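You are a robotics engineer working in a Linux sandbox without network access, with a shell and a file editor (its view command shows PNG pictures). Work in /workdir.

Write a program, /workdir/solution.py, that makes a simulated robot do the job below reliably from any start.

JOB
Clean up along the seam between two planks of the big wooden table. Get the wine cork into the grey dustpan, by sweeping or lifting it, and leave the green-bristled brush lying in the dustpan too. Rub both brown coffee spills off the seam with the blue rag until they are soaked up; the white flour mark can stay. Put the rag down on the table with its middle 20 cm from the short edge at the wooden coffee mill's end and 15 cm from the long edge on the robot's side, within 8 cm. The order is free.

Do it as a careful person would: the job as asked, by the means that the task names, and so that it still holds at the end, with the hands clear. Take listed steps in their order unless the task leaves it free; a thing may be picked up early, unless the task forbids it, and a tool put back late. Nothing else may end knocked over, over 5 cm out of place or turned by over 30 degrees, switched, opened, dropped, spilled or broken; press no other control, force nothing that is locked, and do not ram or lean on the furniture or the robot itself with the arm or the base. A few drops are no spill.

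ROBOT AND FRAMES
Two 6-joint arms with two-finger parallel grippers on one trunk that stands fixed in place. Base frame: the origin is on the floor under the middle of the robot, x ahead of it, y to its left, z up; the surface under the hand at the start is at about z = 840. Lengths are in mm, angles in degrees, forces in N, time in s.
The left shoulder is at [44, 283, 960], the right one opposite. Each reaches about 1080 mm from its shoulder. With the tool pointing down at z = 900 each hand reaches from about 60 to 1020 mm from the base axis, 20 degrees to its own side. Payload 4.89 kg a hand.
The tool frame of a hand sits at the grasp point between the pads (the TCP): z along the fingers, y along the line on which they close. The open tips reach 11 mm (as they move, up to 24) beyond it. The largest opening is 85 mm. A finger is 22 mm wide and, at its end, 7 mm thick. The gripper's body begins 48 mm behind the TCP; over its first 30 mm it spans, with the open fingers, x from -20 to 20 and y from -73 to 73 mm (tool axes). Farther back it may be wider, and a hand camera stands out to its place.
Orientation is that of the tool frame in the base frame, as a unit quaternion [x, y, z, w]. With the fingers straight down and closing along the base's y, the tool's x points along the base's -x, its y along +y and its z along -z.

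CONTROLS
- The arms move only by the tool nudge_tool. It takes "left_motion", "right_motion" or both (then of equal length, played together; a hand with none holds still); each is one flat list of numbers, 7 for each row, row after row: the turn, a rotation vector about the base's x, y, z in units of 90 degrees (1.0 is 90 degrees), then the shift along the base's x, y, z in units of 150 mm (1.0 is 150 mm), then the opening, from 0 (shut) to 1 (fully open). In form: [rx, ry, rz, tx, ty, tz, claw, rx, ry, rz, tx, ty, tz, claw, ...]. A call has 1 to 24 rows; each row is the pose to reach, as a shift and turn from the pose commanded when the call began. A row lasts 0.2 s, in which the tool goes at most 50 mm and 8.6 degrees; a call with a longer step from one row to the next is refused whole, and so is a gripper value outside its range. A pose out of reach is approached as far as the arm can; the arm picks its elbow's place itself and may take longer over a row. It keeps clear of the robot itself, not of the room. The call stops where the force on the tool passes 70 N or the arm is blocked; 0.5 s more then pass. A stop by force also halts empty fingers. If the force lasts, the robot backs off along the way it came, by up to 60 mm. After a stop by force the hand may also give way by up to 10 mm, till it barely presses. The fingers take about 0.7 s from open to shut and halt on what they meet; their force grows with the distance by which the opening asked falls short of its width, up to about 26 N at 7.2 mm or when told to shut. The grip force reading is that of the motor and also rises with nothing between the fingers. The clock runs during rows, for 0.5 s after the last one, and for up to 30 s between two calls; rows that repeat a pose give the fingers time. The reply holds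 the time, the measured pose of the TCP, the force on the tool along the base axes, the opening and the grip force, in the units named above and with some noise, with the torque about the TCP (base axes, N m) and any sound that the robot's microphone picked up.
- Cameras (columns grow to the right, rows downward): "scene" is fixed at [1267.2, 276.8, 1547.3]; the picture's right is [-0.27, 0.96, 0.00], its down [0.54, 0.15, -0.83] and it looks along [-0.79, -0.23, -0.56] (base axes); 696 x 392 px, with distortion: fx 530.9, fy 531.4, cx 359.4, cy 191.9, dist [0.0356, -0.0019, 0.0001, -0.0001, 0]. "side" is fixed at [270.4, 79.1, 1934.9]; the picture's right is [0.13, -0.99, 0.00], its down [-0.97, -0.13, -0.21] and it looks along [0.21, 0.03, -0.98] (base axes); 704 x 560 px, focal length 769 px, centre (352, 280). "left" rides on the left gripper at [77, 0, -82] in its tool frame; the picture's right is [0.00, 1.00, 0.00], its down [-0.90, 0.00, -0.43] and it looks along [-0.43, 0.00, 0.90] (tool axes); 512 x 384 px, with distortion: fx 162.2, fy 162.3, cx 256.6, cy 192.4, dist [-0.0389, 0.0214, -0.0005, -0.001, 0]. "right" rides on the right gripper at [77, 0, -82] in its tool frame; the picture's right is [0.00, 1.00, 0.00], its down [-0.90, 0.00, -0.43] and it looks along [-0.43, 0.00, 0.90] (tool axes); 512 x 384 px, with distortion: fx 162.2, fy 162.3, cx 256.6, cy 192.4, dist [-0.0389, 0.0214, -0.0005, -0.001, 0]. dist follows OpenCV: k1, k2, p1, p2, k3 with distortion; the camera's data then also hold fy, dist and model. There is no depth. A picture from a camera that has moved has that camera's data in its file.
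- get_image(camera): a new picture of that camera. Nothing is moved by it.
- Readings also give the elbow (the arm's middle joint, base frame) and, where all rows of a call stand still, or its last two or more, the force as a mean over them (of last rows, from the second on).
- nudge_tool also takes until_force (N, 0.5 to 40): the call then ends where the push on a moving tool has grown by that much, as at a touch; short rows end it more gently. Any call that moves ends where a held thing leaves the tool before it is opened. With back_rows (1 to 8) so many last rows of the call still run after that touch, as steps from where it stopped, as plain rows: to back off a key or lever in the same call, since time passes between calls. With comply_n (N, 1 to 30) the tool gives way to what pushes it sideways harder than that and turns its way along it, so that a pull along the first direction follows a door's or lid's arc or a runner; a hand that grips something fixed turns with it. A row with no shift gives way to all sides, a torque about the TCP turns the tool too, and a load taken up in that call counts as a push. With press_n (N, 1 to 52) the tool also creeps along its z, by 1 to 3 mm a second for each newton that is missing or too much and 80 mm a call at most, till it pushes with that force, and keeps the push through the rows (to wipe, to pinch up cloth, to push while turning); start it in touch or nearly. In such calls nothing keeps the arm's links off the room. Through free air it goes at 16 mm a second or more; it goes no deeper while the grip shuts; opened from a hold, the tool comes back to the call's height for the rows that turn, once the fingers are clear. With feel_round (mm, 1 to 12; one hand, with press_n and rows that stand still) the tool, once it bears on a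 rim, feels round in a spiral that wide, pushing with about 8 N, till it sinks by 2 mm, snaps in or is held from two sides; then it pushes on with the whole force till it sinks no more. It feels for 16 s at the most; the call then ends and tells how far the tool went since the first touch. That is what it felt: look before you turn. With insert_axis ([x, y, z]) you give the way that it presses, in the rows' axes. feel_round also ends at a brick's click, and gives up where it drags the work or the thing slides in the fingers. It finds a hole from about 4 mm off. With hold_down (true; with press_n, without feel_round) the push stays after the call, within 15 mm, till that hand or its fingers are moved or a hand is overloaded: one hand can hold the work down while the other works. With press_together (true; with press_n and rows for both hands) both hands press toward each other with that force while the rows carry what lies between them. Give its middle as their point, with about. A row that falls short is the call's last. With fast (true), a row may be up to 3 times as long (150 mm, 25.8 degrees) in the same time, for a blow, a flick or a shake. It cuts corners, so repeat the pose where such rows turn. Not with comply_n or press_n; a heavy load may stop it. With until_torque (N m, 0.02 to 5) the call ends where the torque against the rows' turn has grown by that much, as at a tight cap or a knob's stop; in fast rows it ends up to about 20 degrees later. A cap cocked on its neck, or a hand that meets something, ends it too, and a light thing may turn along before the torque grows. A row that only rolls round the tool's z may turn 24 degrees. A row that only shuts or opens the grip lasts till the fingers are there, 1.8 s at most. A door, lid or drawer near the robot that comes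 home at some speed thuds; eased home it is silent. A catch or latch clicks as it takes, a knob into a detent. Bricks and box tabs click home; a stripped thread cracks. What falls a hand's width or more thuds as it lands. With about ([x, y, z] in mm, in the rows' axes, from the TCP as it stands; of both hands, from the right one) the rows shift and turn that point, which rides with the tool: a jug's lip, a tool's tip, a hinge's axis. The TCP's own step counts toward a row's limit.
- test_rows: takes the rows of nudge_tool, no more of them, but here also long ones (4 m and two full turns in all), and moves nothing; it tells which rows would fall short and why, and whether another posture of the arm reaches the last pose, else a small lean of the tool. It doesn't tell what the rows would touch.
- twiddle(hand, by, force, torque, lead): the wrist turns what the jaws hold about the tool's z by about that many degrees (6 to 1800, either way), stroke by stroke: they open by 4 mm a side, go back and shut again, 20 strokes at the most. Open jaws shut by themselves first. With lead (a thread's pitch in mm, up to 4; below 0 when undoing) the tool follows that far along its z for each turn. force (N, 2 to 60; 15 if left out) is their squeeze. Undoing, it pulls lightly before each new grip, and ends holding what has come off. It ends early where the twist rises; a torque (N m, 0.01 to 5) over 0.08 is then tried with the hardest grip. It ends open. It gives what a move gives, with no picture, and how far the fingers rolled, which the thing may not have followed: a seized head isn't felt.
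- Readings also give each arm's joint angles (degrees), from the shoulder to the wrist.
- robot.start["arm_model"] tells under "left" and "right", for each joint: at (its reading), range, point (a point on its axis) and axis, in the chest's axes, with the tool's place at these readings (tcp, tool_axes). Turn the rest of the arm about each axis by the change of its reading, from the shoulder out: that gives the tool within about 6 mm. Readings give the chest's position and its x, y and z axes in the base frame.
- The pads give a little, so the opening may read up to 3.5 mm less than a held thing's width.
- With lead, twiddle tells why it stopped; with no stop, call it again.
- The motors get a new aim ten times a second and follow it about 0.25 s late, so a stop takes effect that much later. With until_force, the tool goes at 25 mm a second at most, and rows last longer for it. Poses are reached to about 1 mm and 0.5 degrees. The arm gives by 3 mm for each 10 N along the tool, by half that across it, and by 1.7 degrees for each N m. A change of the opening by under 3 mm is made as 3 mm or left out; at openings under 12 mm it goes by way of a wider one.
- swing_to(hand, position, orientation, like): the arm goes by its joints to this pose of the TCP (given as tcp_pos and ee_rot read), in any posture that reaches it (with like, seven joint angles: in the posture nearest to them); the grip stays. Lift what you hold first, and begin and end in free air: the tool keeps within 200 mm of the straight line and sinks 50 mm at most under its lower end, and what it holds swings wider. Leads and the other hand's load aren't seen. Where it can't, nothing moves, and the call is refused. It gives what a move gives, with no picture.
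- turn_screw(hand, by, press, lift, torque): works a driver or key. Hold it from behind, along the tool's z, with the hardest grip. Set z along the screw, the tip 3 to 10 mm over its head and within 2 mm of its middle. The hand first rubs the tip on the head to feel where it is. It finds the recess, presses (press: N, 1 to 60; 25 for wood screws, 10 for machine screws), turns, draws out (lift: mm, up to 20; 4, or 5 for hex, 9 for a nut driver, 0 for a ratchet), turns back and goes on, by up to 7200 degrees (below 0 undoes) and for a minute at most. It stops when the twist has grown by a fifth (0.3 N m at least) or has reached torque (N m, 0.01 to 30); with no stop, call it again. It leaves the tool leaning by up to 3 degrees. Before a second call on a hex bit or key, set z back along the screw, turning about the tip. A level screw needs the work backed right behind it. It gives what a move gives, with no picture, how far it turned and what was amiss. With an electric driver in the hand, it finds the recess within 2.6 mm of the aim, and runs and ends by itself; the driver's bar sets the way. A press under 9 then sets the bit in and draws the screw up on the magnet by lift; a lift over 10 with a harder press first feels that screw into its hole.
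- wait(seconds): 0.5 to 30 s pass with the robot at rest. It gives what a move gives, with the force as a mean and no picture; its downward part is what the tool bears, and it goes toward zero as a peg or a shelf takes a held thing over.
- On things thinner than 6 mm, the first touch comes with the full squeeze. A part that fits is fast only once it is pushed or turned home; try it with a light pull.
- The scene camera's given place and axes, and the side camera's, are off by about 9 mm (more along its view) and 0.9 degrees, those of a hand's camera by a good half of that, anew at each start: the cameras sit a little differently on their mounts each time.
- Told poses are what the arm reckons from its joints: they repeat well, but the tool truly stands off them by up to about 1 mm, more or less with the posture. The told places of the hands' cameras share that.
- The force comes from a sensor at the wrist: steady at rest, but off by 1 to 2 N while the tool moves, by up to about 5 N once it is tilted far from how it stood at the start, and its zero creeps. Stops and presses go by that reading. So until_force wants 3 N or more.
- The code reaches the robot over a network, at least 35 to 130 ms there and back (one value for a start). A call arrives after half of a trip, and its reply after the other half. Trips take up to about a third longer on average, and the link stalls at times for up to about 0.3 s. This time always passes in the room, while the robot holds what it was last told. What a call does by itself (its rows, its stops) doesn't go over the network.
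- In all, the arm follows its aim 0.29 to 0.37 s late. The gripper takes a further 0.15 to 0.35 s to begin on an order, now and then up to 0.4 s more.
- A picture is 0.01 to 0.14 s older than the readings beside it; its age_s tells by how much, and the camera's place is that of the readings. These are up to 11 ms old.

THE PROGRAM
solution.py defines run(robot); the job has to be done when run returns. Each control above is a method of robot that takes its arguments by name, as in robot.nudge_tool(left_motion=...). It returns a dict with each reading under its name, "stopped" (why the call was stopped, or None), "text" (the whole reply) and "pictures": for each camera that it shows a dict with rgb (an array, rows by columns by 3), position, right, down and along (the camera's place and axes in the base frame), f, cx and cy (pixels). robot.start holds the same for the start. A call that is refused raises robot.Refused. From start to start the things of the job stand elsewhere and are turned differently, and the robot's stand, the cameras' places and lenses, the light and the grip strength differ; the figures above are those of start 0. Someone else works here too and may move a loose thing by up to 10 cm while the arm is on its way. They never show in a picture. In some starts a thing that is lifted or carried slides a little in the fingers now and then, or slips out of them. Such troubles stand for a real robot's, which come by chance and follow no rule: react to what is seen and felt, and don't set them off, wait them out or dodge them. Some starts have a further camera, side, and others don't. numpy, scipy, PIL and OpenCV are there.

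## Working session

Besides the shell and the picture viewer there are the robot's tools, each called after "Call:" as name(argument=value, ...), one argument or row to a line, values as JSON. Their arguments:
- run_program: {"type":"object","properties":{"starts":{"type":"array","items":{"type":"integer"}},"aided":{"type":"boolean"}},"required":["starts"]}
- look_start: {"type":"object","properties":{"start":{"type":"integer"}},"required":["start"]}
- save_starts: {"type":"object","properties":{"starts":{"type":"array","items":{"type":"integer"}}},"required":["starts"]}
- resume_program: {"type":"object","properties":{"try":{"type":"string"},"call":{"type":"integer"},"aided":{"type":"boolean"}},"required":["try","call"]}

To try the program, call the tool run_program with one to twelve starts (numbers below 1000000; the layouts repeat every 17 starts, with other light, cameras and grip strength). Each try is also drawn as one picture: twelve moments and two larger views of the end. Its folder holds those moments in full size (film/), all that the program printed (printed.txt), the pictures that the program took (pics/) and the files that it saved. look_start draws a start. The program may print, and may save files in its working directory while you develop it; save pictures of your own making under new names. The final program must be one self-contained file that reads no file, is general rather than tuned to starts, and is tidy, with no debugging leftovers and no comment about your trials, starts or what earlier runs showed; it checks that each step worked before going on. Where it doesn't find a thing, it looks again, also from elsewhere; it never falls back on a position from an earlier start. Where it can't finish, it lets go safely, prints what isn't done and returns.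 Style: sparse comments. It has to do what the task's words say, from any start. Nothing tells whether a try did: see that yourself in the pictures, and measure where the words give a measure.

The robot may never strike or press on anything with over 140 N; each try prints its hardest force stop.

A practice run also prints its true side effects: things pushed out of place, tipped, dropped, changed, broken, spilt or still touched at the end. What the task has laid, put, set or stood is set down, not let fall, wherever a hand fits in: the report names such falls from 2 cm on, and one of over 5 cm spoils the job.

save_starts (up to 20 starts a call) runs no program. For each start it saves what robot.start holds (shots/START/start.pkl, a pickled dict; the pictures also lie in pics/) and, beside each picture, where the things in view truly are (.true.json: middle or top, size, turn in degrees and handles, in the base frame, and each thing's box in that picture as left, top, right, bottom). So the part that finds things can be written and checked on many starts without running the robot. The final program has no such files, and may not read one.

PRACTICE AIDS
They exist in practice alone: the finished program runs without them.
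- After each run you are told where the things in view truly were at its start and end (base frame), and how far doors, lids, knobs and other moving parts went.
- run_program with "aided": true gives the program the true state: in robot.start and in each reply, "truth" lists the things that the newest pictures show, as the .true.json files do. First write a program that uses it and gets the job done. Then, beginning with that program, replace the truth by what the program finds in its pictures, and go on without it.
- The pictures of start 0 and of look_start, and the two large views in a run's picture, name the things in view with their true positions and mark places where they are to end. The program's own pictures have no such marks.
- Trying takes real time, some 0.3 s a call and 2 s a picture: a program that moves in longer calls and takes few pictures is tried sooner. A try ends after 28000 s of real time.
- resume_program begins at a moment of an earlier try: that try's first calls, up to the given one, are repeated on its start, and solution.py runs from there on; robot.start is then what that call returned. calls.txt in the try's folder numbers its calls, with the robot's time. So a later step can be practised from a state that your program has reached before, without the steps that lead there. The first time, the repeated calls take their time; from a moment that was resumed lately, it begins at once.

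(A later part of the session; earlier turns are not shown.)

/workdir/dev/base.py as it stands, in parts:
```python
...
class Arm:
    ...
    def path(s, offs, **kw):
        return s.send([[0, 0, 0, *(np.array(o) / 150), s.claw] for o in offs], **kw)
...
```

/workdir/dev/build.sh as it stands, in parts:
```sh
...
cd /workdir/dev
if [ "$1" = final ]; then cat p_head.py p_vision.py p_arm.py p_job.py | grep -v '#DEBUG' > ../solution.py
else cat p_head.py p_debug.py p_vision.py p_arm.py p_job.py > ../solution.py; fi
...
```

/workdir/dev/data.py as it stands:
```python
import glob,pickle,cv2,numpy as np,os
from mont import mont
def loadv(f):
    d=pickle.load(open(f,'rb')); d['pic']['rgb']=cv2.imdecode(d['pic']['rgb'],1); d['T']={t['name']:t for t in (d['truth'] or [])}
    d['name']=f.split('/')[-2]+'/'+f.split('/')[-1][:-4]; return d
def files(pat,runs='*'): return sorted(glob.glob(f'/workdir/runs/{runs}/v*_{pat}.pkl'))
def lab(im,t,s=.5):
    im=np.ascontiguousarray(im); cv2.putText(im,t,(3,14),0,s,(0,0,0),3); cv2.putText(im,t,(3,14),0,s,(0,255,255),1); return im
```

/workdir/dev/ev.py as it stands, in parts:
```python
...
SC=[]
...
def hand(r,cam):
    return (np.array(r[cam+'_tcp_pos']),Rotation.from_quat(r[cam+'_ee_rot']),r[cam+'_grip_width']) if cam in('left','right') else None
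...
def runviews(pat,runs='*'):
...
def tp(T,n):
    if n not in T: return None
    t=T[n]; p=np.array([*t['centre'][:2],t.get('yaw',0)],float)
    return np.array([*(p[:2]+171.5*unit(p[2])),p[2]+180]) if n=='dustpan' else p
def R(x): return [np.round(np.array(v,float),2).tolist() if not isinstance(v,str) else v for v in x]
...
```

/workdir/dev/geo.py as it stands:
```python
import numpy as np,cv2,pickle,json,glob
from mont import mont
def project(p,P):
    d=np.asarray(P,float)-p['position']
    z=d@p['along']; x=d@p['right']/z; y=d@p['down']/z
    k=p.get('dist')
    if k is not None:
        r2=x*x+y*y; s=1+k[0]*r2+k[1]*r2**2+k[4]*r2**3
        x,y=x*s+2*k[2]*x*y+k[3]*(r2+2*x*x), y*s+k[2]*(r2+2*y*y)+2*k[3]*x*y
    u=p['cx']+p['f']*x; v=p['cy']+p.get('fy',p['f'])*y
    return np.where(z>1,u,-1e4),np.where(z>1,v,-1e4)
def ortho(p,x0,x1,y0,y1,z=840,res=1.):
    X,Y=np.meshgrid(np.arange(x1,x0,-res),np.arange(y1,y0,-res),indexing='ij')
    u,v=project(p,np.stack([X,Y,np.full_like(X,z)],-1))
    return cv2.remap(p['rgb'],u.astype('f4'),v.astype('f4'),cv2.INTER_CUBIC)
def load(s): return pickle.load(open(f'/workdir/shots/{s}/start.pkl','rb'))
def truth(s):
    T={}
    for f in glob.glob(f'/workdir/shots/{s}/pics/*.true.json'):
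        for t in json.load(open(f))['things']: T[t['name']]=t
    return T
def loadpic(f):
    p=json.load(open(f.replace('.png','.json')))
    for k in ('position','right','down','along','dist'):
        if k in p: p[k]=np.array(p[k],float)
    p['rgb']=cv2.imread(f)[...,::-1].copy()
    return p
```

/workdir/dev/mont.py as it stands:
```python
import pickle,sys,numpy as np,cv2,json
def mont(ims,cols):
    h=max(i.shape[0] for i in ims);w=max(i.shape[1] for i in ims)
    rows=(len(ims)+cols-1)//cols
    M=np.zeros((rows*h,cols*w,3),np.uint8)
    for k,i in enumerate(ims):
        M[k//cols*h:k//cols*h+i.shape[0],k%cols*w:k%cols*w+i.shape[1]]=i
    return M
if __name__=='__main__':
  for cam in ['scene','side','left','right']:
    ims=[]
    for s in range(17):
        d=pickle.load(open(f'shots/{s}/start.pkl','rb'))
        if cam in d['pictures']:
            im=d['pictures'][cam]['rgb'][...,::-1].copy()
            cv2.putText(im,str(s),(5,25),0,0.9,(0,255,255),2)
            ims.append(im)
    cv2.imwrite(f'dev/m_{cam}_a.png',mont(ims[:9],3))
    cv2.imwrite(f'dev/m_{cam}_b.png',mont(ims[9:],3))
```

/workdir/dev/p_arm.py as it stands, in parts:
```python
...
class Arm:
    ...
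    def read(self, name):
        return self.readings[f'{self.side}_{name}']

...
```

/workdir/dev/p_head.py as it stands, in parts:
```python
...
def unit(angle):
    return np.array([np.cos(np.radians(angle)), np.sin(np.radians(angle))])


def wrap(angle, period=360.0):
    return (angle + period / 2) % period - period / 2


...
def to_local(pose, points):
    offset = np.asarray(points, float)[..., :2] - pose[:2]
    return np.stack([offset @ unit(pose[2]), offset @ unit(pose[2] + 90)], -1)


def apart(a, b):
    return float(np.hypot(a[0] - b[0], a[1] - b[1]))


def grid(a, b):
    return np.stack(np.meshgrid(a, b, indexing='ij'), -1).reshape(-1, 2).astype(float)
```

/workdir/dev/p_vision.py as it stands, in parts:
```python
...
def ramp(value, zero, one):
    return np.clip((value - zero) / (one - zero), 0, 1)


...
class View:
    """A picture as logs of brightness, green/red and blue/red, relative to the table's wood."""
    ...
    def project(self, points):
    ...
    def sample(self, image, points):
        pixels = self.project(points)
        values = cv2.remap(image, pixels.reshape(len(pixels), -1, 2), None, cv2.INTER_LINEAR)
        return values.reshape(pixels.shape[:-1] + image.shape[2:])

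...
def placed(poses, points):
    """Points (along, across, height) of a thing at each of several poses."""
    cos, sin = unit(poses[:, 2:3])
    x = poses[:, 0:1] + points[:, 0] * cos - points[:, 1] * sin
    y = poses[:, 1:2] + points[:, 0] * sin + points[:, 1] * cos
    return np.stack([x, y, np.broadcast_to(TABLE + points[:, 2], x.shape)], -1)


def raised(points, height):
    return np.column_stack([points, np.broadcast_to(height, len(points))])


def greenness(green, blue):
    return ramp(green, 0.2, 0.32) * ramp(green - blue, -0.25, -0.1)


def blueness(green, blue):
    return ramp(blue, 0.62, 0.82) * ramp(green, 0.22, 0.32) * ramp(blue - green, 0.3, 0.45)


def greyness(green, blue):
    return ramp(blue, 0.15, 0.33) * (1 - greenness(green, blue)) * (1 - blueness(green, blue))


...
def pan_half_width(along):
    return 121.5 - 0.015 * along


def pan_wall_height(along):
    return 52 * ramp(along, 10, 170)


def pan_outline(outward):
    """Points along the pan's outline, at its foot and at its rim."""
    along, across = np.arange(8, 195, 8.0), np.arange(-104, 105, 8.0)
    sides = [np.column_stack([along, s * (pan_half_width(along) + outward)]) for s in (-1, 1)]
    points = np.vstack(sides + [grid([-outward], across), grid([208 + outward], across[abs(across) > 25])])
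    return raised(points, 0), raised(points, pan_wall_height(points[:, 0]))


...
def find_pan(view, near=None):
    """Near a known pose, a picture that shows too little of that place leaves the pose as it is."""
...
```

```bash
cd /workdir/dev; cat sv.py; cat ev.py; cat t_all.py; grep -h 'score pan' ../runs/009_*/log.txt | awk '{print $4, $3}' | sort -n | head -30
```

```text
import sys
from data import *
ims=[]
for a in sys.argv[2:]:
    run,n=a.split(':')
    for k in n.split(','):
        f=sorted(glob.glob(f'/workdir/runs/{run}/v{int(k):03d}_*.pkl'))[-1]; d=loadv(f); ims.append(lab(cv2.resize(d['pic']['rgb'][...,::-1],(512,384)),d['name']))
cv2.imwrite('/workdir/dev/o.png',mont(ims,int(sys.argv[1])))
import sys,time
from data import *
from geo import load,truth,ortho
SC=[]
def debug_score(*a): SC.append(a)
for f in ('p_head','p_vision','p_arm'): exec(open(f'/workdir/dev/{f}.py').read())
def hand(r,cam):
    return (np.array(r[cam+'_tcp_pos']),Rotation.from_quat(r[cam+'_ee_rot']),r[cam+'_grip_width']) if cam in('left','right') else None
def shots(cams,rng=range(57)):
    for s in rng:
        d=load(s);T=truth(s)
        for c in cams: yield f'{s}_{c}',View(d['pictures'][c],None,hand(d,c)),T,d
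WOOD={}
def runviews(pat,runs='*'):
    for f in files(pat,runs):
        d=loadv(f); run=f.split('/')[-2]; key=(run,d['camera'])
        if not d['T']: continue
        if key not in WOOD:
            for g in files('*',run):
                e=loadv(g)
                if e['camera']==d['camera']: WOOD[key]=View(e['pic'],None,hand(e['readings'],e['camera'])).wood; break
        yield d['name'],View(d['pic'],WOOD[key],hand(d['readings'],d['camera'])),d['T'],d
def tp(T,n):
    if n not in T: return None
    t=T[n]; p=np.array([*t['centre'][:2],t.get('yaw',0)],float)
    return np.array([*(p[:2]+171.5*unit(p[2])),p[2]+180]) if n=='dustpan' else p
def R(x): return [np.round(np.array(v,float),2).tolist() if not isinstance(v,str) else v for v in x]
def test(title,it,name,fn,period=360,tol=(20,10),show=6):
    E=[];bad=[];S=[];t0=time.time()
    for nm,v,T,d in it:
        t=tp(T,name)
        if t is None: continue
        SC.clear(); p=fn(v,t,T)
        if p is None: bad.append((nm,None,[R(s[1:]) for s in SC][:2])); continue
        e=(apart(p,t),abs(wrap(p[2]-t[2],period)))
        if e[0]>tol[0] or e[1]>tol[1]: bad.append((nm,R(e),R(SC[-1][1:])))
        else: E.append(e); S.append([x for x in SC[-1][1:] if np.ndim(x)==0])
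    E=np.array(E);S=np.array(S)
    print(title,f'ok {len(E)} bad {len(bad)} {(time.time()-t0)/max(len(E)+len(bad),1):.2f}s',*(('err',np.round(np.median(E,0),1),np.round(E.max(0),1),'score',np.round(S.min(0),2),np.round(S.max(0),2)) if len(E) else ()))
    for b in bad[:show]: print('    ',*b)
    return bad
from ev import *
W=sys.argv[1].split(','); runs=sys.argv[2] if len(sys.argv)>2 else '*'
if 'pan' in W:
  for c in ['right','left','scene','side']:
    test('pan '+c,shots([c]),'dustpan',lambda v,t,T:find_pan(v),tol=(45,6),show=4)
  for t in ['survey','*done']:
    test('pan '+t,runviews(t,runs),'dustpan',lambda v,t,T:find_pan(v),tol=(25,5),show=3)
  for t in ['corkput0','corkput1','brushput0','brushput1','corkdone','brushdone']:
    test('pan near '+t,runviews(t,runs),'dustpan',lambda v,t,T:find_pan(v,t+[8,-8,2]),tol=(15,4),show=4)
if 'cork' in W:
  for c in ['right','left','scene','side']:
    test('cork '+c,shots([c],range(30)),'cork',lambda v,t,T:find_cork(v),180,tol=(45,90),show=4)
  test('cork survey',runviews('survey',runs),'cork',lambda v,t,T:find_cork(v),180,tol=(25,90))
  for t in ['cork0','cork1','cork2','corkdone','brushput1','brushdone']:
    test('cork near '+t,runviews(t,runs),'cork',lambda v,t,T:find_cork(v,t+[8,-8,2]),180,tol=(15,10),show=4)
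0.0 0.0
0.0 0.0
0.0 0.0
0.0 0.0
0.0 0.0
0.508 0.045
0.564 0.157
0.584 0.631
0.604 0.629
0.614 0.474
0.631 0.592
0.634 0.043
0.654 0.028
0.66 0.177
0.67 0.784
0.673 0.829
0.675 0.473
0.678 0.597
0.68 0.883
0.685 0.335
0.686 0.337
0.686 0.798
0.688 0.812
0.696 0.617
0.699 0.314
0.705 0.637
0.707 0.83
0.714 0.801
0.718 0.461
0.718 0.767
```

```bash
cd /workdir/dev; cat > panv.py <<'E'
from ev import *
ims=[]
for a in sys.argv[1:]:
    run,n=a.split(':')
    for k in n.split(','):
        f=sorted(glob.glob(f'/workdir/runs/{run}/v{int(k):03d}_*.pkl'))[-1]; d=loadv(f)
        e=loadv(sorted(glob.glob(f'/workdir/runs/{run}/v001_*.pkl'))[-1])
        w=View(e['pic'],None,hand(e['readings'],e['camera'])).wood
        v=View(d['pic'],w,hand(d['readings'],d['camera']))
        t=tp(d['T'],'dustpan'); SC.clear(); p=find_pan(v,d['places']['pan']); print(d['name'],t,p,R(SC[-1][1:]))
        im=np.ascontiguousarray(cv2.resize(d['pic']['rgb'][...,::-1],None,fx=1.25,fy=1.25))
        for pose,col in((t,(0,255,0)),(p,(0,0,255))):
            if pose is None: continue
            for pts in pan_outline(0):
                for u in v.project(placed(pose[None],pts))[0]: cv2.circle(im,tuple(int(x*1.25) for x in u),1,col,-1)
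        light, green, blue = np.moveaxis(v.colour, -1, 0)
        grey = greyness(green, blue); grey = np.maximum(grey, ramp(light, -1.0, -1.4) * ramp(blue, -0.1, 0.1))
        sure = v.free * ramp(light, 0.4, 0.15) * (1 - np.maximum(greenness(green, blue), blueness(green, blue)))
        dark = ramp(light, -0.55, -0.85)
        m=np.uint8(np.dstack([grey*dark*sure,grey*(1-dark)*sure,(1-grey)*sure])*255)
        ims+= [lab(im,d['name']),cv2.resize(m,None,fx=1.25,fy=1.25)]
cv2.imwrite('o.png',mont(ims,2))
E
python panv.py 009_start110:6,9 009_start112:10,12
```

```text
009_start110/v006_corkclosein [500.  186.5  90. ] None [0.63, 0.58]
009_start110/v009_brushclosein [500.  186.5  90. ] None [0.16, 0.56]
009_start112/v010_brushput [500.  136.5  90. ] [516.   136.25  90.  ] [0.41, 0.96]
009_start112/v012_brushclosein [500.  136.5  90. ] [504.  132.5  89.5] [0.88, 0.68]
```

View /workdir/dev/o.png

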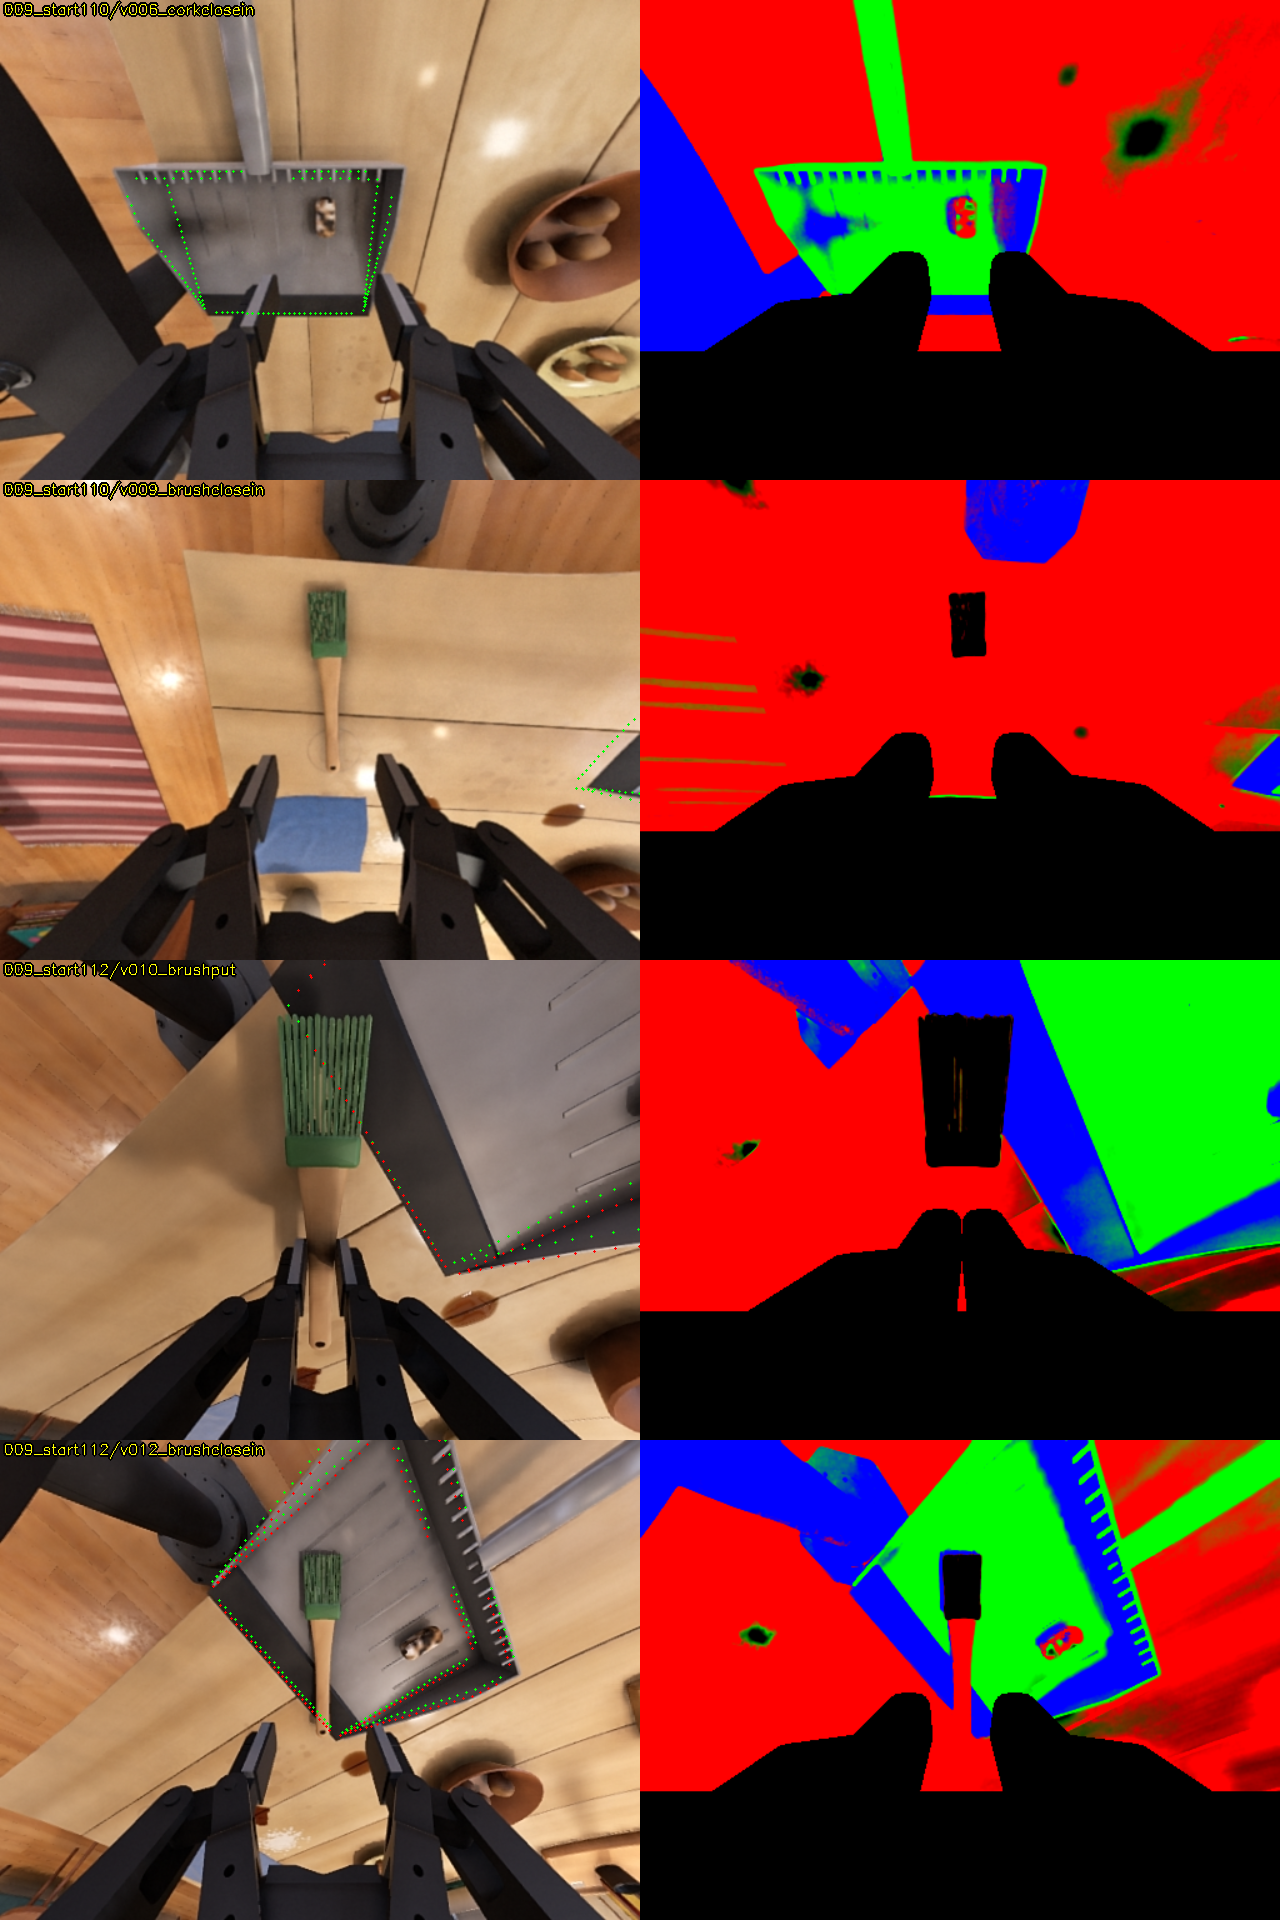

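```bash
cd /workdir/dev; python - <<'E'
from data import *
f=sorted(glob.glob('/workdir/runs/009_start110/v006*.pkl'))[0]; print(loadv(f)['T']['dustpan'])
E
cat > panfit.py <<'E'
from ev import *
from scipy.optimize import minimize
D=[]
for nm,v,T,d in runviews('*','009_*'):
    t=tp(T,'dustpan')
    if t is None or d['camera']!='left': continue
    light, green, blue = np.moveaxis(v.colour, -1, 0)
    grey = greyness(green, blue); grey = np.maximum(grey, ramp(light, -1.0, -1.4) * ramp(blue, -0.1, 0.1))
    sure = v.free * ramp(light, 0.4, 0.15) * (1 - np.maximum(greenness(green, blue), blueness(green, blue)))
    body=np.float32((2*grey-1)*sure); v.colour=None; v.picture={k:x for k,x in v.picture.items() if k!='rgb'}
    D.append((v,body,t))
print(len(D))
def outline(p,outward):
    w0,w1,H,r0,r1,back,flare,front=p
    along, across = np.arange(8, 195, 8.0), np.arange(-104, 105, 8.0)
    sides = [np.column_stack([along, s * (w0+(w1-w0)*along/200 + outward)]) for s in (-1, 1)]
    points = np.vstack(sides + [grid([front-outward], across), grid([back + outward], across[abs(across) > 25])])
    h=H*ramp(points[:,0],r0,r1)
    return raised(points, 0), raised(points, h)
def sc(p):
    I,O=([np.vstack(l) for l in zip(*(outline(p,s*d) for d in (2,5,9)))] for s in (-1,1))
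    tot=0
    for v,body,t in D:
        inner=np.minimum(*(v.sample(body,placed(t[None],q)) for q in I)); outer=np.minimum(*(v.sample(body,placed(t[None],q)) for q in O))
        tot+=inner.mean()-outer.mean()
    return tot/len(D)
p=np.array([121.5,118.5,52,10,170,208,0,0],float); best=sc(p); print(best)
for st in (4,2,1):
    while True:
        imp=False
        for i in (0,1,2,3,4,5,7):
            for s in (-1,1):
                q=p.copy(); q[i]+=s*st*(3 if i in(3,4) else 1); x=sc(q)
                if x>best: best,p,imp=x,q,True
        if not imp: break
    print(p,best)
E
python panfit.py
```

```text
{'name': 'dustpan', 'centre': [500.0, 358.0, 872.0], 'size': [343.0, 245.0, 64.0], 'yaw': -90.0, 'tilt': 0, 'foot_top_z': [840.0, 904.0], 'handles': [[500.0, 476.0, 889.0]]}
216
0.40822583
[125.5 118.5  52.   22.  158.  216.    0.    4. ] 0.45661387
[123.5 118.5  50.   16.  152.  216.    0.    2. ] 0.46635324
[122.5 120.5  48.   13.  155.  217.    0.    2. ] 0.46897846
```

```bash
cd /workdir/dev; python - <<'E'
s=open('panfit.py').read()
s=s.replace("""    return raised(points, 0), raised(points, h)""","""    rim=points.copy(); rim[:50,1][:48]+=np.sign(rim[:48,1])*flare*h[:48]/H; rim[rim[:,0]>195,0]+=bflare
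    return raised(points, 0), raised(rim, h)""").replace("back,flare,front=p","back,flare,front,bflare=p").replace("[121.5,118.5,52,10,170,208,0,0]","[122.5,120.5,48,13,155,217,0,2,0]").replace("(0,1,2,3,4,5,7)","range(9)")
open('panfit2.py','w').write(s)
E
python panfit2.py; python - <<'E'
import sys; sys.path.insert(0,'/workdir/dev')
from ev import *
import collections
E=collections.defaultdict(list)
for run in sorted(glob.glob('/workdir/runs/009_*')):
    k=0;last=None
    for l in open(run+'/log.txt'):
        if l.startswith('  look'):
            tag=l.split()[2]; T=eval(l[l.index('['):]); t=[x for x in T if x[0]=='stpan']
            k=k+1 if tag==last else 0; last=tag
        if (l.startswith('follow pan') or l.startswith('survey pan')) and t and 'None' not in l:
            p=np.array(l[l.index('[')+1:l.index(']')].split(),float); c=t[0][1]; y=t[0][2]
            tr=np.array([*(np.array(c[:2])+171.5*unit(y)),y+180])
            E[tag+str(min(k,1))].append([*to_local(tr,p),wrap(p[2]-tr[2])])
for k,v in E.items(): v=np.array(v); print(k,len(v),np.round(v.mean(0),1),np.round(v.std(0),1),np.round(abs(v).max(0),1))
E
```

```text
216
0.46897846
[122.5 120.5  48.   13.  155.  217.    0.    2.    0. ] 0.46897846
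[122.5 120.5  48.   13.  155.  217.    0.    2.    0. ] 0.46897846
[122.5 120.5  51.   10.  167.  217.    0.    2.   -2. ] 0.47121176
corksurvey0 25 [3.8 2.1 0. ] [4.  6.1 0.6] [13.7 12.2  1.1]
corkclosein0 36 [ 2.5  0.2 -0.2] [6.1 5.1 0.8] [12.5 13.1  2.6]
corkput0 12 [ 2.7 -0.8  0.3] [2.8 5.6 0.4] [9.  9.2 1. ]
corkput1 15 [ 2.6 -6.3  0.4] [6.1 5.5 0.5] [11.3 16.   1.1]
brushclosein0 38 [ 2.5 -1.5 -0.1] [5.3 4.9 0.8] [12.3 11.2  2.6]
brushclosein1 4 [-1.  -4.6 -0.3] [3.8 1.9 0.8] [5.  6.5 1.5]
brushput0 13 [ 2.7 -6.5  0. ] [4.  6.9 1. ] [ 9.7 19.   2.2]
brushput1 17 [2.  1.2 1.5] [4.6 5.8 2. ] [ 8.7 16.   4.1]
brushsurvey0 1 [14.5  5.5  0.4] [0. 0. 0.] [14.5  5.5  0.4]
```

```bash
cd /workdir/dev; cp p_vision.py p_vision.bak; python - <<'E'
s=open('p_vision.py').read()
s=s.replace("return 121.5 - 0.015 * along","return 123 - 0.012 * along").replace("return 52 * ramp(along, 10, 170)","return 51 * ramp(along, 10, 167)").replace("grid([208 + outward]","grid([215 + outward]")
open('p_vision.py','w').write(s)
E
cat > pant.py <<'E'
from ev import *
import collections
rng=np.random.default_rng(0)
E=collections.defaultdict(list); M=[]
for nm,v,T,d in runviews('*','009_*'):
    t=tp(T,'dustpan')
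    if t is None or d['camera']!='left' or d['tag'].endswith('pick'): continue
    SC.clear(); p=find_pan(v,t+[6,-6,1]); sh,ag=SC[-1][1:]
    if p is None: print('none',nm,R([sh,ag])); continue
    if sh>0.15: E[d['tag']].append([*to_local(t,p),wrap(p[2]-t[2]),ag])
    if sh>0.15:
      for k in range(2):
        SC.clear(); q=find_pan(v,t+[*(unit(rng.uniform(0,360))*rng.uniform(50,100)),0]); s2,a2=SC[-1][1:]
        M.append((nm,None if q is None else apart(q,t),s2,a2))
for k,v in E.items(): v=np.array(v); print(k,len(v),np.round(v.mean(0),1),np.round(v.std(0),1),np.round(abs(v).max(0),1),np.round(np.sort(v[:,3])[:4],2))
print(len(M),'none',sum(m[1] is None for m in M),'ok',sum(m[1] is not None and m[1]<25 for m in M))
for m in M:
    if m[1] is None or m[1]>=25: print(m[0],m[1] and round(m[1]),R(m[2:]))
E
python pant.py
```

```text
corksurvey 25 [3.1 1.1 0.1 1. ] [4.  6.  0.5 0. ] [13.5 11.2  1.   1. ] [0.87 0.89 0.89 0.9 ]
corkclosein 36 [ 1.2 -0.7  0.1  0.9] [5.1 4.5 0.9 0.1] [ 9.  12.   3.2  1. ] [0.64 0.71 0.76 0.76]
corkput 20 [ 1.1 -5.3  0.6  0.9] [5.5 4.4 0.9 0.1] [18.  13.5  3.   1. ] [0.62 0.7  0.7  0.71]
brushclosein 41 [ 1.2 -2.3  0.1  0.8] [5.2 4.8 0.8 0.1] [12.  13.5  3.   1. ] [0.65 0.71 0.71 0.73]
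brushput 30 [ 1.4 -2.   0.5  0.9] [4.1 6.7 1.6 0.1] [ 9.8 18.   3.8  1. ] [0.65 0.7  0.71 0.75]
brushsurvey 1 [14.2  9.8  0.5  0.9] [0. 0. 0. 0.] [14.2  9.8  0.5  0.9] [0.95]
306 none 225 ok 47
009_start103/v001_corksurvey None [1.08, -0.16]
009_start103/v002_corkclosein None [0.63, -0.16]
009_start103/v002_corkclosein None [0.41, -0.01]
009_start103/v005_corkput None [0.19, 0.14]
009_start103/v005_corkput None [0.31, 0.2]
009_start103/v006_corkclosein None [0.53, 0.24]
009_start103/v010_brushclosein None [0.69, -0.19]
009_start103/v010_brushclosein None [0.23, -0.28]
009_start103/v011_brushclosein 54 [0.38, 0.62]
009_start103/v011_brushclosein None [0.6, -0.18]
009_start103/v014_brushclosein 47 [0.27, 0.75]
009_start103/v014_brushclosein None [0.36, 0.53]
009_start103/v017_brushput None [0.36, 0.1]
009_start103/v017_brushput None [0.37, 0.1]
009_start103/v018_brushput None [0.33, 0.07]
009_start103/v018_brushput None [0.45, 0.54]
009_start103/v019_brushclosein None [0.79, 0.38]
009_start103/v029_corkclosein None [0.93, -0.1]
009_start103/v029_corkclosein None [0.84, 0.03]
009_start103/v030_brushclosein None [0.77, 0.34]
009_start103/v030_brushclosein None [0.67, -0.02]
009_start104/v002_corkclosein None [0.43, 0.38]
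009_start104/v002_corkclosein 53 [0.13, 0.22]
009_start104/v005_corkput None [0.44, 0.37]
009_start104/v005_corkput None [0.72, -0.11]
009_start104/v006_corkclosein None [0.83, 0.01]
009_start104/v006_corkclosein None [0.77, 0.01]
009_start104/v007_brushclosein None [0.31, -0.24]
009_start104/v010_brushput 73 [0.36, 0.72]
009_start104/v010_brushput 58 [0.4, 0.74]
009_start104/v011_brushput None [0.32, -0.42]
009_start104/v011_brushput None [0.36, 0.41]
009_start104/v012_brushput None [0.41, -0.0]
009_start104/v012_brushput None [0.44, 0.5]
009_start104/v013_brushclosein None [0.84, 0.39]
009_start104/v013_brushclosein None [0.7, -0.04]
009_start104/v022_corksurvey None [0.99, -0.07]
009_start104/v023_corkclosein None [0.95, 0.23]
009_start104/v023_corkclosein None [0.95, 0.23]
009_start104/v024_brushclosein None [0.76, -0.11]
009_start104/v024_brushclosein None [0.49, -0.16]
009_start105/v001_corksurvey None [1.06, -0.02]
009_start105/v002_corkclosein None [0.54, 0.05]
009_start105/v002_corkclosein None [0.38, -0.04]
009_start105/v004_corkput None [0.51, 0.48]
009_start105/v004_corkput 31 [0.48, 0.79]
009_start105/v005_corkput 51 [0.12, 0.14]
009_start105/v005_corkput 76 [0.09, 0.06]
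009_start105/v007_brushclosein 72 [0.05, -0.28]
009_start105/v007_brushclosein None [0.18, 0.55]
009_start105/v010_brushput None [0.4, -0.05]
009_start105/v010_brushput None [0.42, 0.12]
009_start105/v011_brushput None [0.41, 0.14]
009_start105/v011_brushput None [0.43, -0.06]
009_start105/v012_brushclosein None [0.67, -0.11]
009_start105/v012_brushclosein None [0.92, 0.04]
009_start105/v021_corksurvey None [1.0, -0.02]
009_start105/v021_corksurvey None [0.93, 0.36]
009_start105/v022_corkclosein None [0.97, 0.43]
009_start105/v022_corkclosein None [0.62, -0.04]
009_start105/v023_brushclosein None [0.83, 0.5]
009_start105/v023_brushclosein None [0.74, 0.35]
009_start106/v001_corksurvey None [1.06, 0.5]
009_start106/v002_corkclosein None [0.67, 0.46]
009_start106/v002_corkclosein None [0.54, 0.12]
009_start106/v005_corkput None [0.24, 0.48]
009_start106/v006_corkput None [0.37, 0.34]
009_start106/v006_corkput None [0.22, 0.43]
009_start106/v007_corkclosein None [0.57, 0.12]
009_start106/v007_corkclosein None [0.81, 0.03]
009_start106/v008_brushclosein 53 [0.38, 0.77]
009_start106/v008_brushclosein 100 [0.0, 0.0]
009_start106/v011_brushput None [0.43, -0.05]
009_start106/v011_brushput None [0.31, -0.01]
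009_start106/v012_brushput None [0.43, -0.3]
009_start106/v012_brushput None [0.28, -0.02]
009_start106/v013_brushput None [0.35, 0.0]
009_start106/v013_brushput None [0.36, -0.03]
009_start106/v014_brushclosein None [0.7, -0.01]
009_start106/v014_brushclosein None [0.84, 0.07]
009_start106/v023_corksurvey None [1.02, 0.1]
009_start106/v024_corkclosein None [0.9, 0.54]
009_start106/v024_corkclosein None [0.9, 0.26]
009_start106/v025_brushclosein None [0.74, 0.44]
009_start106/v025_brushclosein None [0.74, 0.44]
009_start107/v002_corkclosein None [0.45, 0.01]
009_start107/v002_corkclosein None [0.65, 0.58]
009_start107/v004_corkput 72 [0.39, 0.73]
009_start107/v004_corkput None [0.23, -0.21]
009_start107/v005_corkput None [0.44, 0.08]
009_start107/v005_corkput None [0.44, 0.06]
009_start107/v006_corkclosein None [0.55, -0.06]
009_start107/v006_corkclosein None [0.57, -0.15]
009_start107/v010_brushput None [0.38, -0.1]
009_start107/v010_brushput 45 [0.4, 0.77]
009_start107/v011_brushput None [0.46, -0.2]
009_start107/v011_brushput None [0.4, -0.07]
009_start107/v012_brushclosein None [0.85, 0.36]
009_start107/v025_corksurvey None [0.98, 0.16]
009_start107/v025_corksurvey None [0.65, 0.6]
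009_start107/v026_corkclosein None [0.96, 0.08]
009_start107/v026_corkclosein None [0.49, -0.12]
009_start107/v027_brushclosein None [0.68, -0.06]
009_start107/v027_brushclosein None [0.75, -0.06]
009_start108/v001_corksurvey None [0.98, 0.47]
009_start108/v002_corkclosein None [0.37, 0.49]
009_start108/v002_corkclosein None [0.49, 0.51]
009_start108/v005_corkput None [0.31, 0.3]
009_start108/v005_corkput None [0.22, 0.47]
009_start108/v006_corkclosein None [0.55, 0.15]
009_start108/v006_corkclosein None [0.55, 0.15]
009_start108/v010_brushput None [0.35, -0.22]
009_start108/v010_brushput 29 [0.42, 0.72]
009_start108/v011_brushput None [0.48, 0.15]
009_start108/v011_brushput None [0.45, -0.01]
009_start108/v012_brushclosein None [0.78, -0.09]
009_start108/v012_brushclosein None [0.69, -0.07]
009_start108/v021_corksurvey None [0.99, 0.03]
009_start108/v021_corksurvey None [0.93, 0.27]
009_start108/v022_corkclosein None [0.92, 0.34]
009_start108/v022_corkclosein None [0.53, 0.12]
009_start108/v023_brushclosein None [0.68, -0.04]
009_start108/v023_brushclosein None [0.81, 0.01]
009_start109/v001_corksurvey None [0.83, 0.56]
009_start109/v001_corksurvey None [0.84, 0.55]
009_start109/v002_corkclosein 47 [0.33, 0.72]
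009_start109/v002_corkclosein 79 [0.12, -0.13]
009_start109/v004_corkput None [0.24, -0.07]
009_start109/v004_corkput None [0.55, -0.15]
009_start109/v005_corkput None [0.16, 0.01]
009_start109/v005_corkput None [0.38, 0.27]
009_start109/v006_corkclosein None [0.61, 0.06]
009_start109/v006_corkclosein None [0.7, 0.37]
009_start109/v010_brushput None [0.54, 0.52]
009_start109/v010_brushput None [0.48, -0.01]
009_start109/v011_brushput None [0.39, -0.04]
009_start109/v012_brushclosein None [0.74, -0.04]
009_start109/v012_brushclosein None [0.79, -0.06]
009_start109/v021_corksurvey None [0.67, 0.56]
009_start109/v022_corkclosein None [0.48, 0.2]
009_start109/v022_corkclosein None [0.79, -0.1]
009_start109/v023_brushclosein None [0.87, -0.11]
009_start110/v001_corksurvey None [1.05, -0.08]
009_start110/v002_corkclosein None [0.41, -0.21]
009_start110/v002_corkclosein 78 [0.0, 0.0]
009_start110/v004_corkput 59 [0.56, 0.6]
009_start110/v004_corkput None [0.53, -0.13]
009_start110/v005_corkput 54 [0.06, 0.17]
009_start110/v005_corkput None [0.44, 0.12]
009_start110/v006_corkclosein None [0.84, 0.15]
009_start110/v007_corksurvey None [0.84, -0.21]
009_start110/v008_corkclosein None [0.44, 0.45]
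009_start110/v010_brushsurvey None [0.96, -0.22]
009_start110/v011_brushclosein None [0.28, 0.4]
009_start110/v011_brushclosein 60 [0.11, 0.35]
009_start110/v016_brushput 54 [0.43, 0.72]
009_start110/v016_brushput 52 [0.38, 0.72]
009_start110/v017_brushput None [0.44, 0.05]
009_start110/v017_brushput None [0.32, -0.35]
009_start110/v018_brushput None [0.42, 0.49]
009_start110/v018_brushput None [0.45, 0.43]
009_start110/v028_corksurvey None [1.02, -0.24]
009_start110/v029_corkclosein None [0.35, 0.47]
009_start110/v029_corkclosein None [0.36, 0.4]
009_start110/v030_brushclosein None [0.71, -0.1]
009_start110/v030_brushclosein None [0.65, -0.02]
009_start112/v001_corksurvey None [1.06, 0.51]
009_start112/v002_corkclosein None [0.51, -0.07]
009_start112/v005_corkput None [0.53, -0.05]
009_start112/v005_corkput None [0.55, -0.08]
009_start112/v006_corkclosein None [0.83, 0.05]
009_start112/v006_corkclosein None [0.76, -0.17]
009_start112/v007_brushclosein None [0.16, 0.31]
009_start112/v007_brushclosein 92 [0.11, 0.08]
009_start112/v010_brushput None [0.3, -0.16]
009_start112/v010_brushput None [0.41, -0.03]
009_start112/v011_brushclosein None [0.83, 0.42]
009_start112/v012_brushclosein None [0.85, 0.57]
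009_start112/v012_brushclosein None [0.8, -0.08]
009_start112/v015_brushclosein None [0.69, -0.01]
009_start112/v015_brushclosein None [0.52, 0.01]
009_start112/v016_brushclosein None [0.86, -0.17]
009_start112/v016_brushclosein None [0.85, -0.16]
009_start112/v018_brushclosein None [0.79, 0.48]
009_start112/v018_brushclosein None [0.8, 0.07]
009_start112/v021_brushput None [0.47, 0.12]
009_start112/v021_brushput None [0.61, 0.6]
009_start112/v022_brushput None [0.68, 0.47]
009_start112/v022_brushput None [0.65, 0.43]
009_start112/v023_brushput None [0.55, 0.08]
009_start112/v023_brushput None [0.45, -0.09]
009_start112/v024_brushclosein None [0.67, -0.08]
009_start112/v024_brushclosein None [0.81, 0.4]
009_start112/v033_corksurvey None [0.99, 0.47]
009_start112/v033_corksurvey None [0.97, -0.1]
009_start112/v034_corkclosein None [0.81, 0.01]
009_start112/v035_brushclosein None [0.67, -0.04]
009_start112/v035_brushclosein None [0.94, -0.02]
009_start114/v001_corksurvey None [0.88, 0.35]
009_start114/v002_corkclosein 48 [0.19, 0.64]
009_start114/v002_corkclosein 89 [0.03, 0.52]
009_start114/v004_corkput None [0.65, -0.29]
009_start114/v004_corkput None [0.25, -0.16]
009_start114/v005_corkput None [0.41, 0.08]
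009_start114/v005_corkput 55 [0.21, 0.65]
009_start114/v006_corkclosein None [0.62, -0.02]
009_start114/v006_corkclosein None [0.7, 0.34]
009_start114/v010_brushclosein None [0.54, -0.24]
009_start114/v010_brushclosein None [0.44, -0.09]
009_start114/v011_brushclosein None [0.38, 0.51]
009_start114/v014_brushput 99 [0.05, 0.2]
009_start114/v014_brushput 92 [0.09, -0.13]
009_start114/v015_brushput None [0.3, -0.14]
009_start114/v015_brushput None [0.58, 0.58]
009_start114/v016_brushclosein None [0.86, 0.41]
009_start114/v016_brushclosein None [0.81, -0.1]
009_start114/v025_corksurvey None [1.01, -0.23]
009_start114/v025_corksurvey None [1.0, -0.2]
009_start114/v026_corkclosein None [0.47, -0.07]
009_start114/v026_corkclosein None [0.89, 0.03]
009_start114/v027_brushclosein None [0.73, 0.54]
009_start115/v001_corksurvey None [1.03, 0.14]
009_start115/v002_corkclosein None [0.61, 0.37]
009_start115/v005_corkput 79 [0.19, 0.77]
009_start115/v005_corkput None [0.47, 0.12]
009_start115/v006_corkput None [0.27, 0.17]
009_start115/v006_corkput None [0.56, 0.58]
009_start115/v007_corkclosein None [0.91, 0.01]
009_start115/v007_corkclosein None [0.79, 0.01]
009_start115/v008_brushclosein 57 [0.44, 0.98]
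009_start115/v008_brushclosein 66 [0.34, 0.75]
009_start115/v011_brushput None [0.4, -0.02]
009_start115/v011_brushput None [0.2, -0.25]
009_start115/v012_brushput None [0.37, -0.13]
009_start115/v012_brushput None [0.46, 0.53]
009_start115/v013_brushput None [0.43, 0.08]
009_start115/v014_brushclosein None [0.69, -0.04]
009_start115/v014_brushclosein None [0.72, -0.02]
009_start115/v024_corksurvey None [1.04, -0.19]
009_start115/v025_corkclosein None [0.67, 0.3]
009_start115/v026_brushclosein None [0.66, -0.03]
009_start115/v026_brushclosein None [0.9, 0.06]
009_start117/v001_corksurvey None [1.04, 0.13]
009_start117/v005_corkput None [0.41, 0.23]
009_start117/v006_corkput 83 [0.15, 0.42]
009_start117/v006_corkput None [0.46, 0.6]
009_start117/v007_corkclosein None [0.5, 0.22]
009_start117/v007_corkclosein None [0.95, 0.45]
009_start117/v011_brushput None [0.32, 0.58]
009_start117/v011_brushput 25 [0.3, 0.84]
009_start117/v012_brushput 38 [0.59, 0.63]
009_start117/v012_brushput None [0.59, -0.24]
009_start117/v013_brushclosein None [0.95, -0.09]
009_start117/v013_brushclosein None [0.85, -0.05]
009_start117/v023_corksurvey None [0.99, 0.32]
009_start117/v023_corksurvey None [1.02, 0.07]
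009_start117/v024_corkclosein None [0.48, 0.34]
009_start117/v024_corkclosein None [0.79, -0.12]
009_start117/v025_brushclosein None [0.76, 0.53]
```

```bash
cd /workdir; grep -h '^ground' runs/00[6-9]_*/log.txt | awk '{printf "%.1f ", $2}' | tr ' ' '\n' | sort -n | tr '\n' ' '; echo; sed -n 60,135p runs/009_start103/log.txt | grep -v score | cut -c1-220
```

```text
838.7 838.9 839.1 839.3 839.5 839.5 839.6 839.6 839.6 839.6 839.6 839.6 839.7 839.7 839.7 839.7 839.7 839.7 839.7 839.7 839.7 839.8 839.8 839.8 839.8 839.8 839.8 840.0 840.0 840.0 840.0 840.1 840.2 845.9 846.8 847.1 
follow brush [ 429.9 -162.5   68.8]
  t=48.3 l [430.1, -162.6, 865.9] yaw=-112 F=[0.2, 0.4, -0.6] w=54.8  
  t=50.1 l [429.9, -162.5, 866.1] yaw=-112 F=[0.1, 0.1, -0.3] w=20.4  
  t=51.8 l [429.9, -162.2, 897.9] yaw=-112 F=[0.0, 0.3, -0.9] w=20.4  
spot [110.   0.  55.] 897.9
  t=54.8 l [477.6, 5.7, 897.5] yaw=-56 F=[0.0, 0.1, -0.5] w=0.0  stopped in row 11 (left hand): the held thing left the tool; the commanded pose is now the measured one
TROUBLE stopped in row 11 (left hand): the held thing left the tool; the commanded pose is now the measured one
  t=56.5 l [477.5, 5.8, 990.1] yaw=-56 F=[0.5, 0.1, -0.4] w=0.0  
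  t=58.2 l [477.6, 5.8, 990.2] yaw=-56 F=[0.5, 0.0, -0.3] w=54.8  
  look 10 brushclosein [('cork', [547.0, 296.0, 854.0], -90.0, 0), ('stpan', [500.0, 308.0, 872.0], -90.0, 0), ('brush', [464.0, -36.0, 846.0], 109.0, 0), ('e rag', [767.0, -258.0, 841.0], None, None)]
follow brush [461.1 -34.8 104.5]
  t=60.1 l [460.6, -34.9, 989.8] yaw=-76 F=[0.0, 0.4, 0.0] w=54.8  
  look 11 brushclosein [('cork', [547.0, 296.0, 854.0], -90.0, 0), ('stpan', [500.0, 308.0, 872.0], -90.0, 0), ('brush', [464.0, -36.0, 846.0], 109.0, 0), ('e rag', [767.0, -258.0, 841.0], None, None)]
follow brush [462.  -35.7 106.5]
follow pan [506.5 136.2  90.4]
  t=62.0 l [462.2, -35.8, 902.2] yaw=-73 F=[0.1, 0.3, -0.3] w=54.8  
  look 12 brushpick [('cork', [547.0, 296.0, 854.0], -90.0, 0), ('stpan', [500.0, 308.0, 872.0], -90.0, 0), ('brush', [464.0, -36.0, 846.0], 109.0, 0), ('e rag', [767.0, -258.0, 841.0], None, None)]
follow brush [462.9 -37.7 106.5]
  t=63.1 l [463.2, -38.0, 874.3] yaw=-73 F=[0.6, 0.4, -0.5] w=54.8  
  t=65.2 l [463.1, -37.8, 860.0] yaw=-73 F=[0.1, 0.0, 1.0] w=54.8 {'until_force': 4} stopped in row 7 (left hand): the force on the tool changed by as much as was asked; the commanded pose now li
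ground 839.568450526324
  look 13 brushpick [('cork', [547.0, 296.0, 854.0], -90.0, 0), ('stpan', [500.0, 308.0, 872.0], -90.0, 0), ('brush', [464.0, -36.0, 846.0], 109.0, 0), ('e rag', [767.0, -258.0, 841.0], None, None)]
follow brush [462.6 -37.4 106.5]
  t=66.3 l [463.1, -37.7, 866.2] yaw=-73 F=[-0.2, 0.1, -0.6] w=54.8  
  t=68.1 l [463.1, -37.8, 866.5] yaw=-73 F=[0.3, -0.2, 0.2] w=20.4  
  t=70.0 l [462.9, -37.3, 898.1] yaw=-73 F=[-0.2, 0.3, -0.8] w=0.0  stopped in row 5 (left hand): the held thing left the tool; the commanded pose is now the measured one
TROUBLE stopped in row 5 (left hand): the held thing left the tool; the commanded pose is now the measured one
  t=71.8 l [462.5, -37.5, 989.8] yaw=-73 F=[0.1, 0.5, -0.8] w=0.0  
  t=73.5 l [462.6, -37.6, 989.8] yaw=-73 F=[0.0, 0.2, -0.7] w=55.6  
  look 14 brushclosein [('cork', [547.0, 296.0, 854.0], -90.0, 0), ('stpan', [500.0, 308.0, 872.0], -90.0, 0), ('brush', [463.0, -40.0, 846.0], 107.0, 0), ('e rag', [767.0, -258.0, 841.0], None, None)]
follow brush [461.9 -43.7 105. ]
follow pan [507.2 137.   90.6]
  t=75.4 l [462.6, -43.6, 902.0] yaw=-75 F=[-0.3, 0.0, -0.1] w=55.6  
  look 15 brushpick [('cork', [547.0, 296.0, 854.0], -90.0, 0), ('stpan', [500.0, 308.0, 872.0], -90.0, 0), ('brush', [463.0, -40.0, 846.0], 107.0, 0), ('e rag', [767.0, -258.0, 841.0], None, None)]
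follow brush [461.6 -43.1 104.8]
  t=76.5 l [461.5, -42.9, 874.0] yaw=-75 F=[0.1, 0.1, -0.3] w=55.6  
  t=78.6 l [461.4, -42.9, 860.0] yaw=-75 F=[-0.1, 0.1, 0.6] w=55.6 {'until_force': 4} stopped in row 8 (left hand): the force on the tool changed by as much as was asked; the commanded pose now li
ground 839.740491805584
  look 16 brushpick [('cork', [547.0, 296.0, 854.0], -90.0, 0), ('stpan', [500.0, 308.0, 872.0], -90.0, 0), ('brush', [463.0, -40.0, 846.0], 107.0, 0), ('e rag', [767.0, -258.0, 841.0], None, None)]
follow brush [460.8 -41.9 104.8]
  t=79.7 l [461.2, -42.9, 866.0] yaw=-75 F=[0.0, -0.1, -0.2] w=55.6  
  t=81.7 l [461.2, -42.9, 866.2] yaw=-75 F=[0.0, 0.1, -0.1] w=20.0  
  t=83.5 l [461.2, -42.7, 897.8] yaw=-75 F=[0.0, -0.1, -1.3] w=20.0  
spot [110.   0.  55.] 897.8
  t=86.1 l [507.7, 66.8, 897.7] yaw=-35 F=[-0.3, 0.1, -0.7] w=20.0  
  look 17 brushput [('cork', [547.0, 296.0, 854.0], -90.0, 0), ('stpan', [500.0, 308.0, 872.0], -90.0, 0), ('brush', [506.0, 68.0, 877.0], 147.0, 0), ('e rag', [767.0, -258.0, 841.0], None, None)]
follow pan [506.5 138.5  89.6]
slide 0.925185280757638 [506.7  67.  145.6]
  t=89.0 l [508.4, 248.1, 897.8] yaw=-35 F=[-0.2, -0.7, -0.7] w=20.0  
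  look 18 brushput [('cork', [547.0, 296.0, 854.0], -90.0, 0), ('stpan', [500.0, 308.0, 872.0], -90.0, 0), ('brush', [507.0, 250.0, 877.0], 147.0, 0), ('e rag', [767.0, -258.0, 841.0], None, None)]
follow pan [502.  140.   91.6]
slide 1.291398787469866 [508.  249.7 146.8]
  t=92.3 l [508.6, 247.8, 870.1] yaw=-35 F=[0.2, 0.0, 0.3] w=20.0 {'until_force': 4} stopped in row 12 (left hand): the force on the tool changed by as much as was asked; the commanded pose now l
  t=94.0 l [508.6, 247.8, 870.1] yaw=-35 F=[0.0, 0.1, 0.0] w=37.6  
  t=95.8 l [508.2, 247.8, 990.2] yaw=-35 F=[0.1, 0.1, -0.3] w=37.6  
  t=97.5 l [508.4, 247.7, 990.2] yaw=-35 F=[-0.2, 0.1, -0.5] w=54.8  
  look 19 brushclosein [('cork', [547.0, 296.0, 854.0], -90.0, 0), ('stpan', [500.0, 308.0, 872.0], -90.0, 0), ('brush', [507.0, 249.0, 849.0], 147.0, 0), ('e rag', [767.0, -258.0, 841.0], None, None)]
follow brush [507.6 250.3 147. ]
follow pan [502.  143.   90.4]
  t=99.2 l [508.0, 247.7, 1039.7] yaw=-35 F=[-0.2, 0.1, -0.3] w=54.8  
  t=102.4 l [469.9, 580.4, 1180.0] yaw=-0 F=[-0.1, -0.6, -0.2] w=54.8  
```

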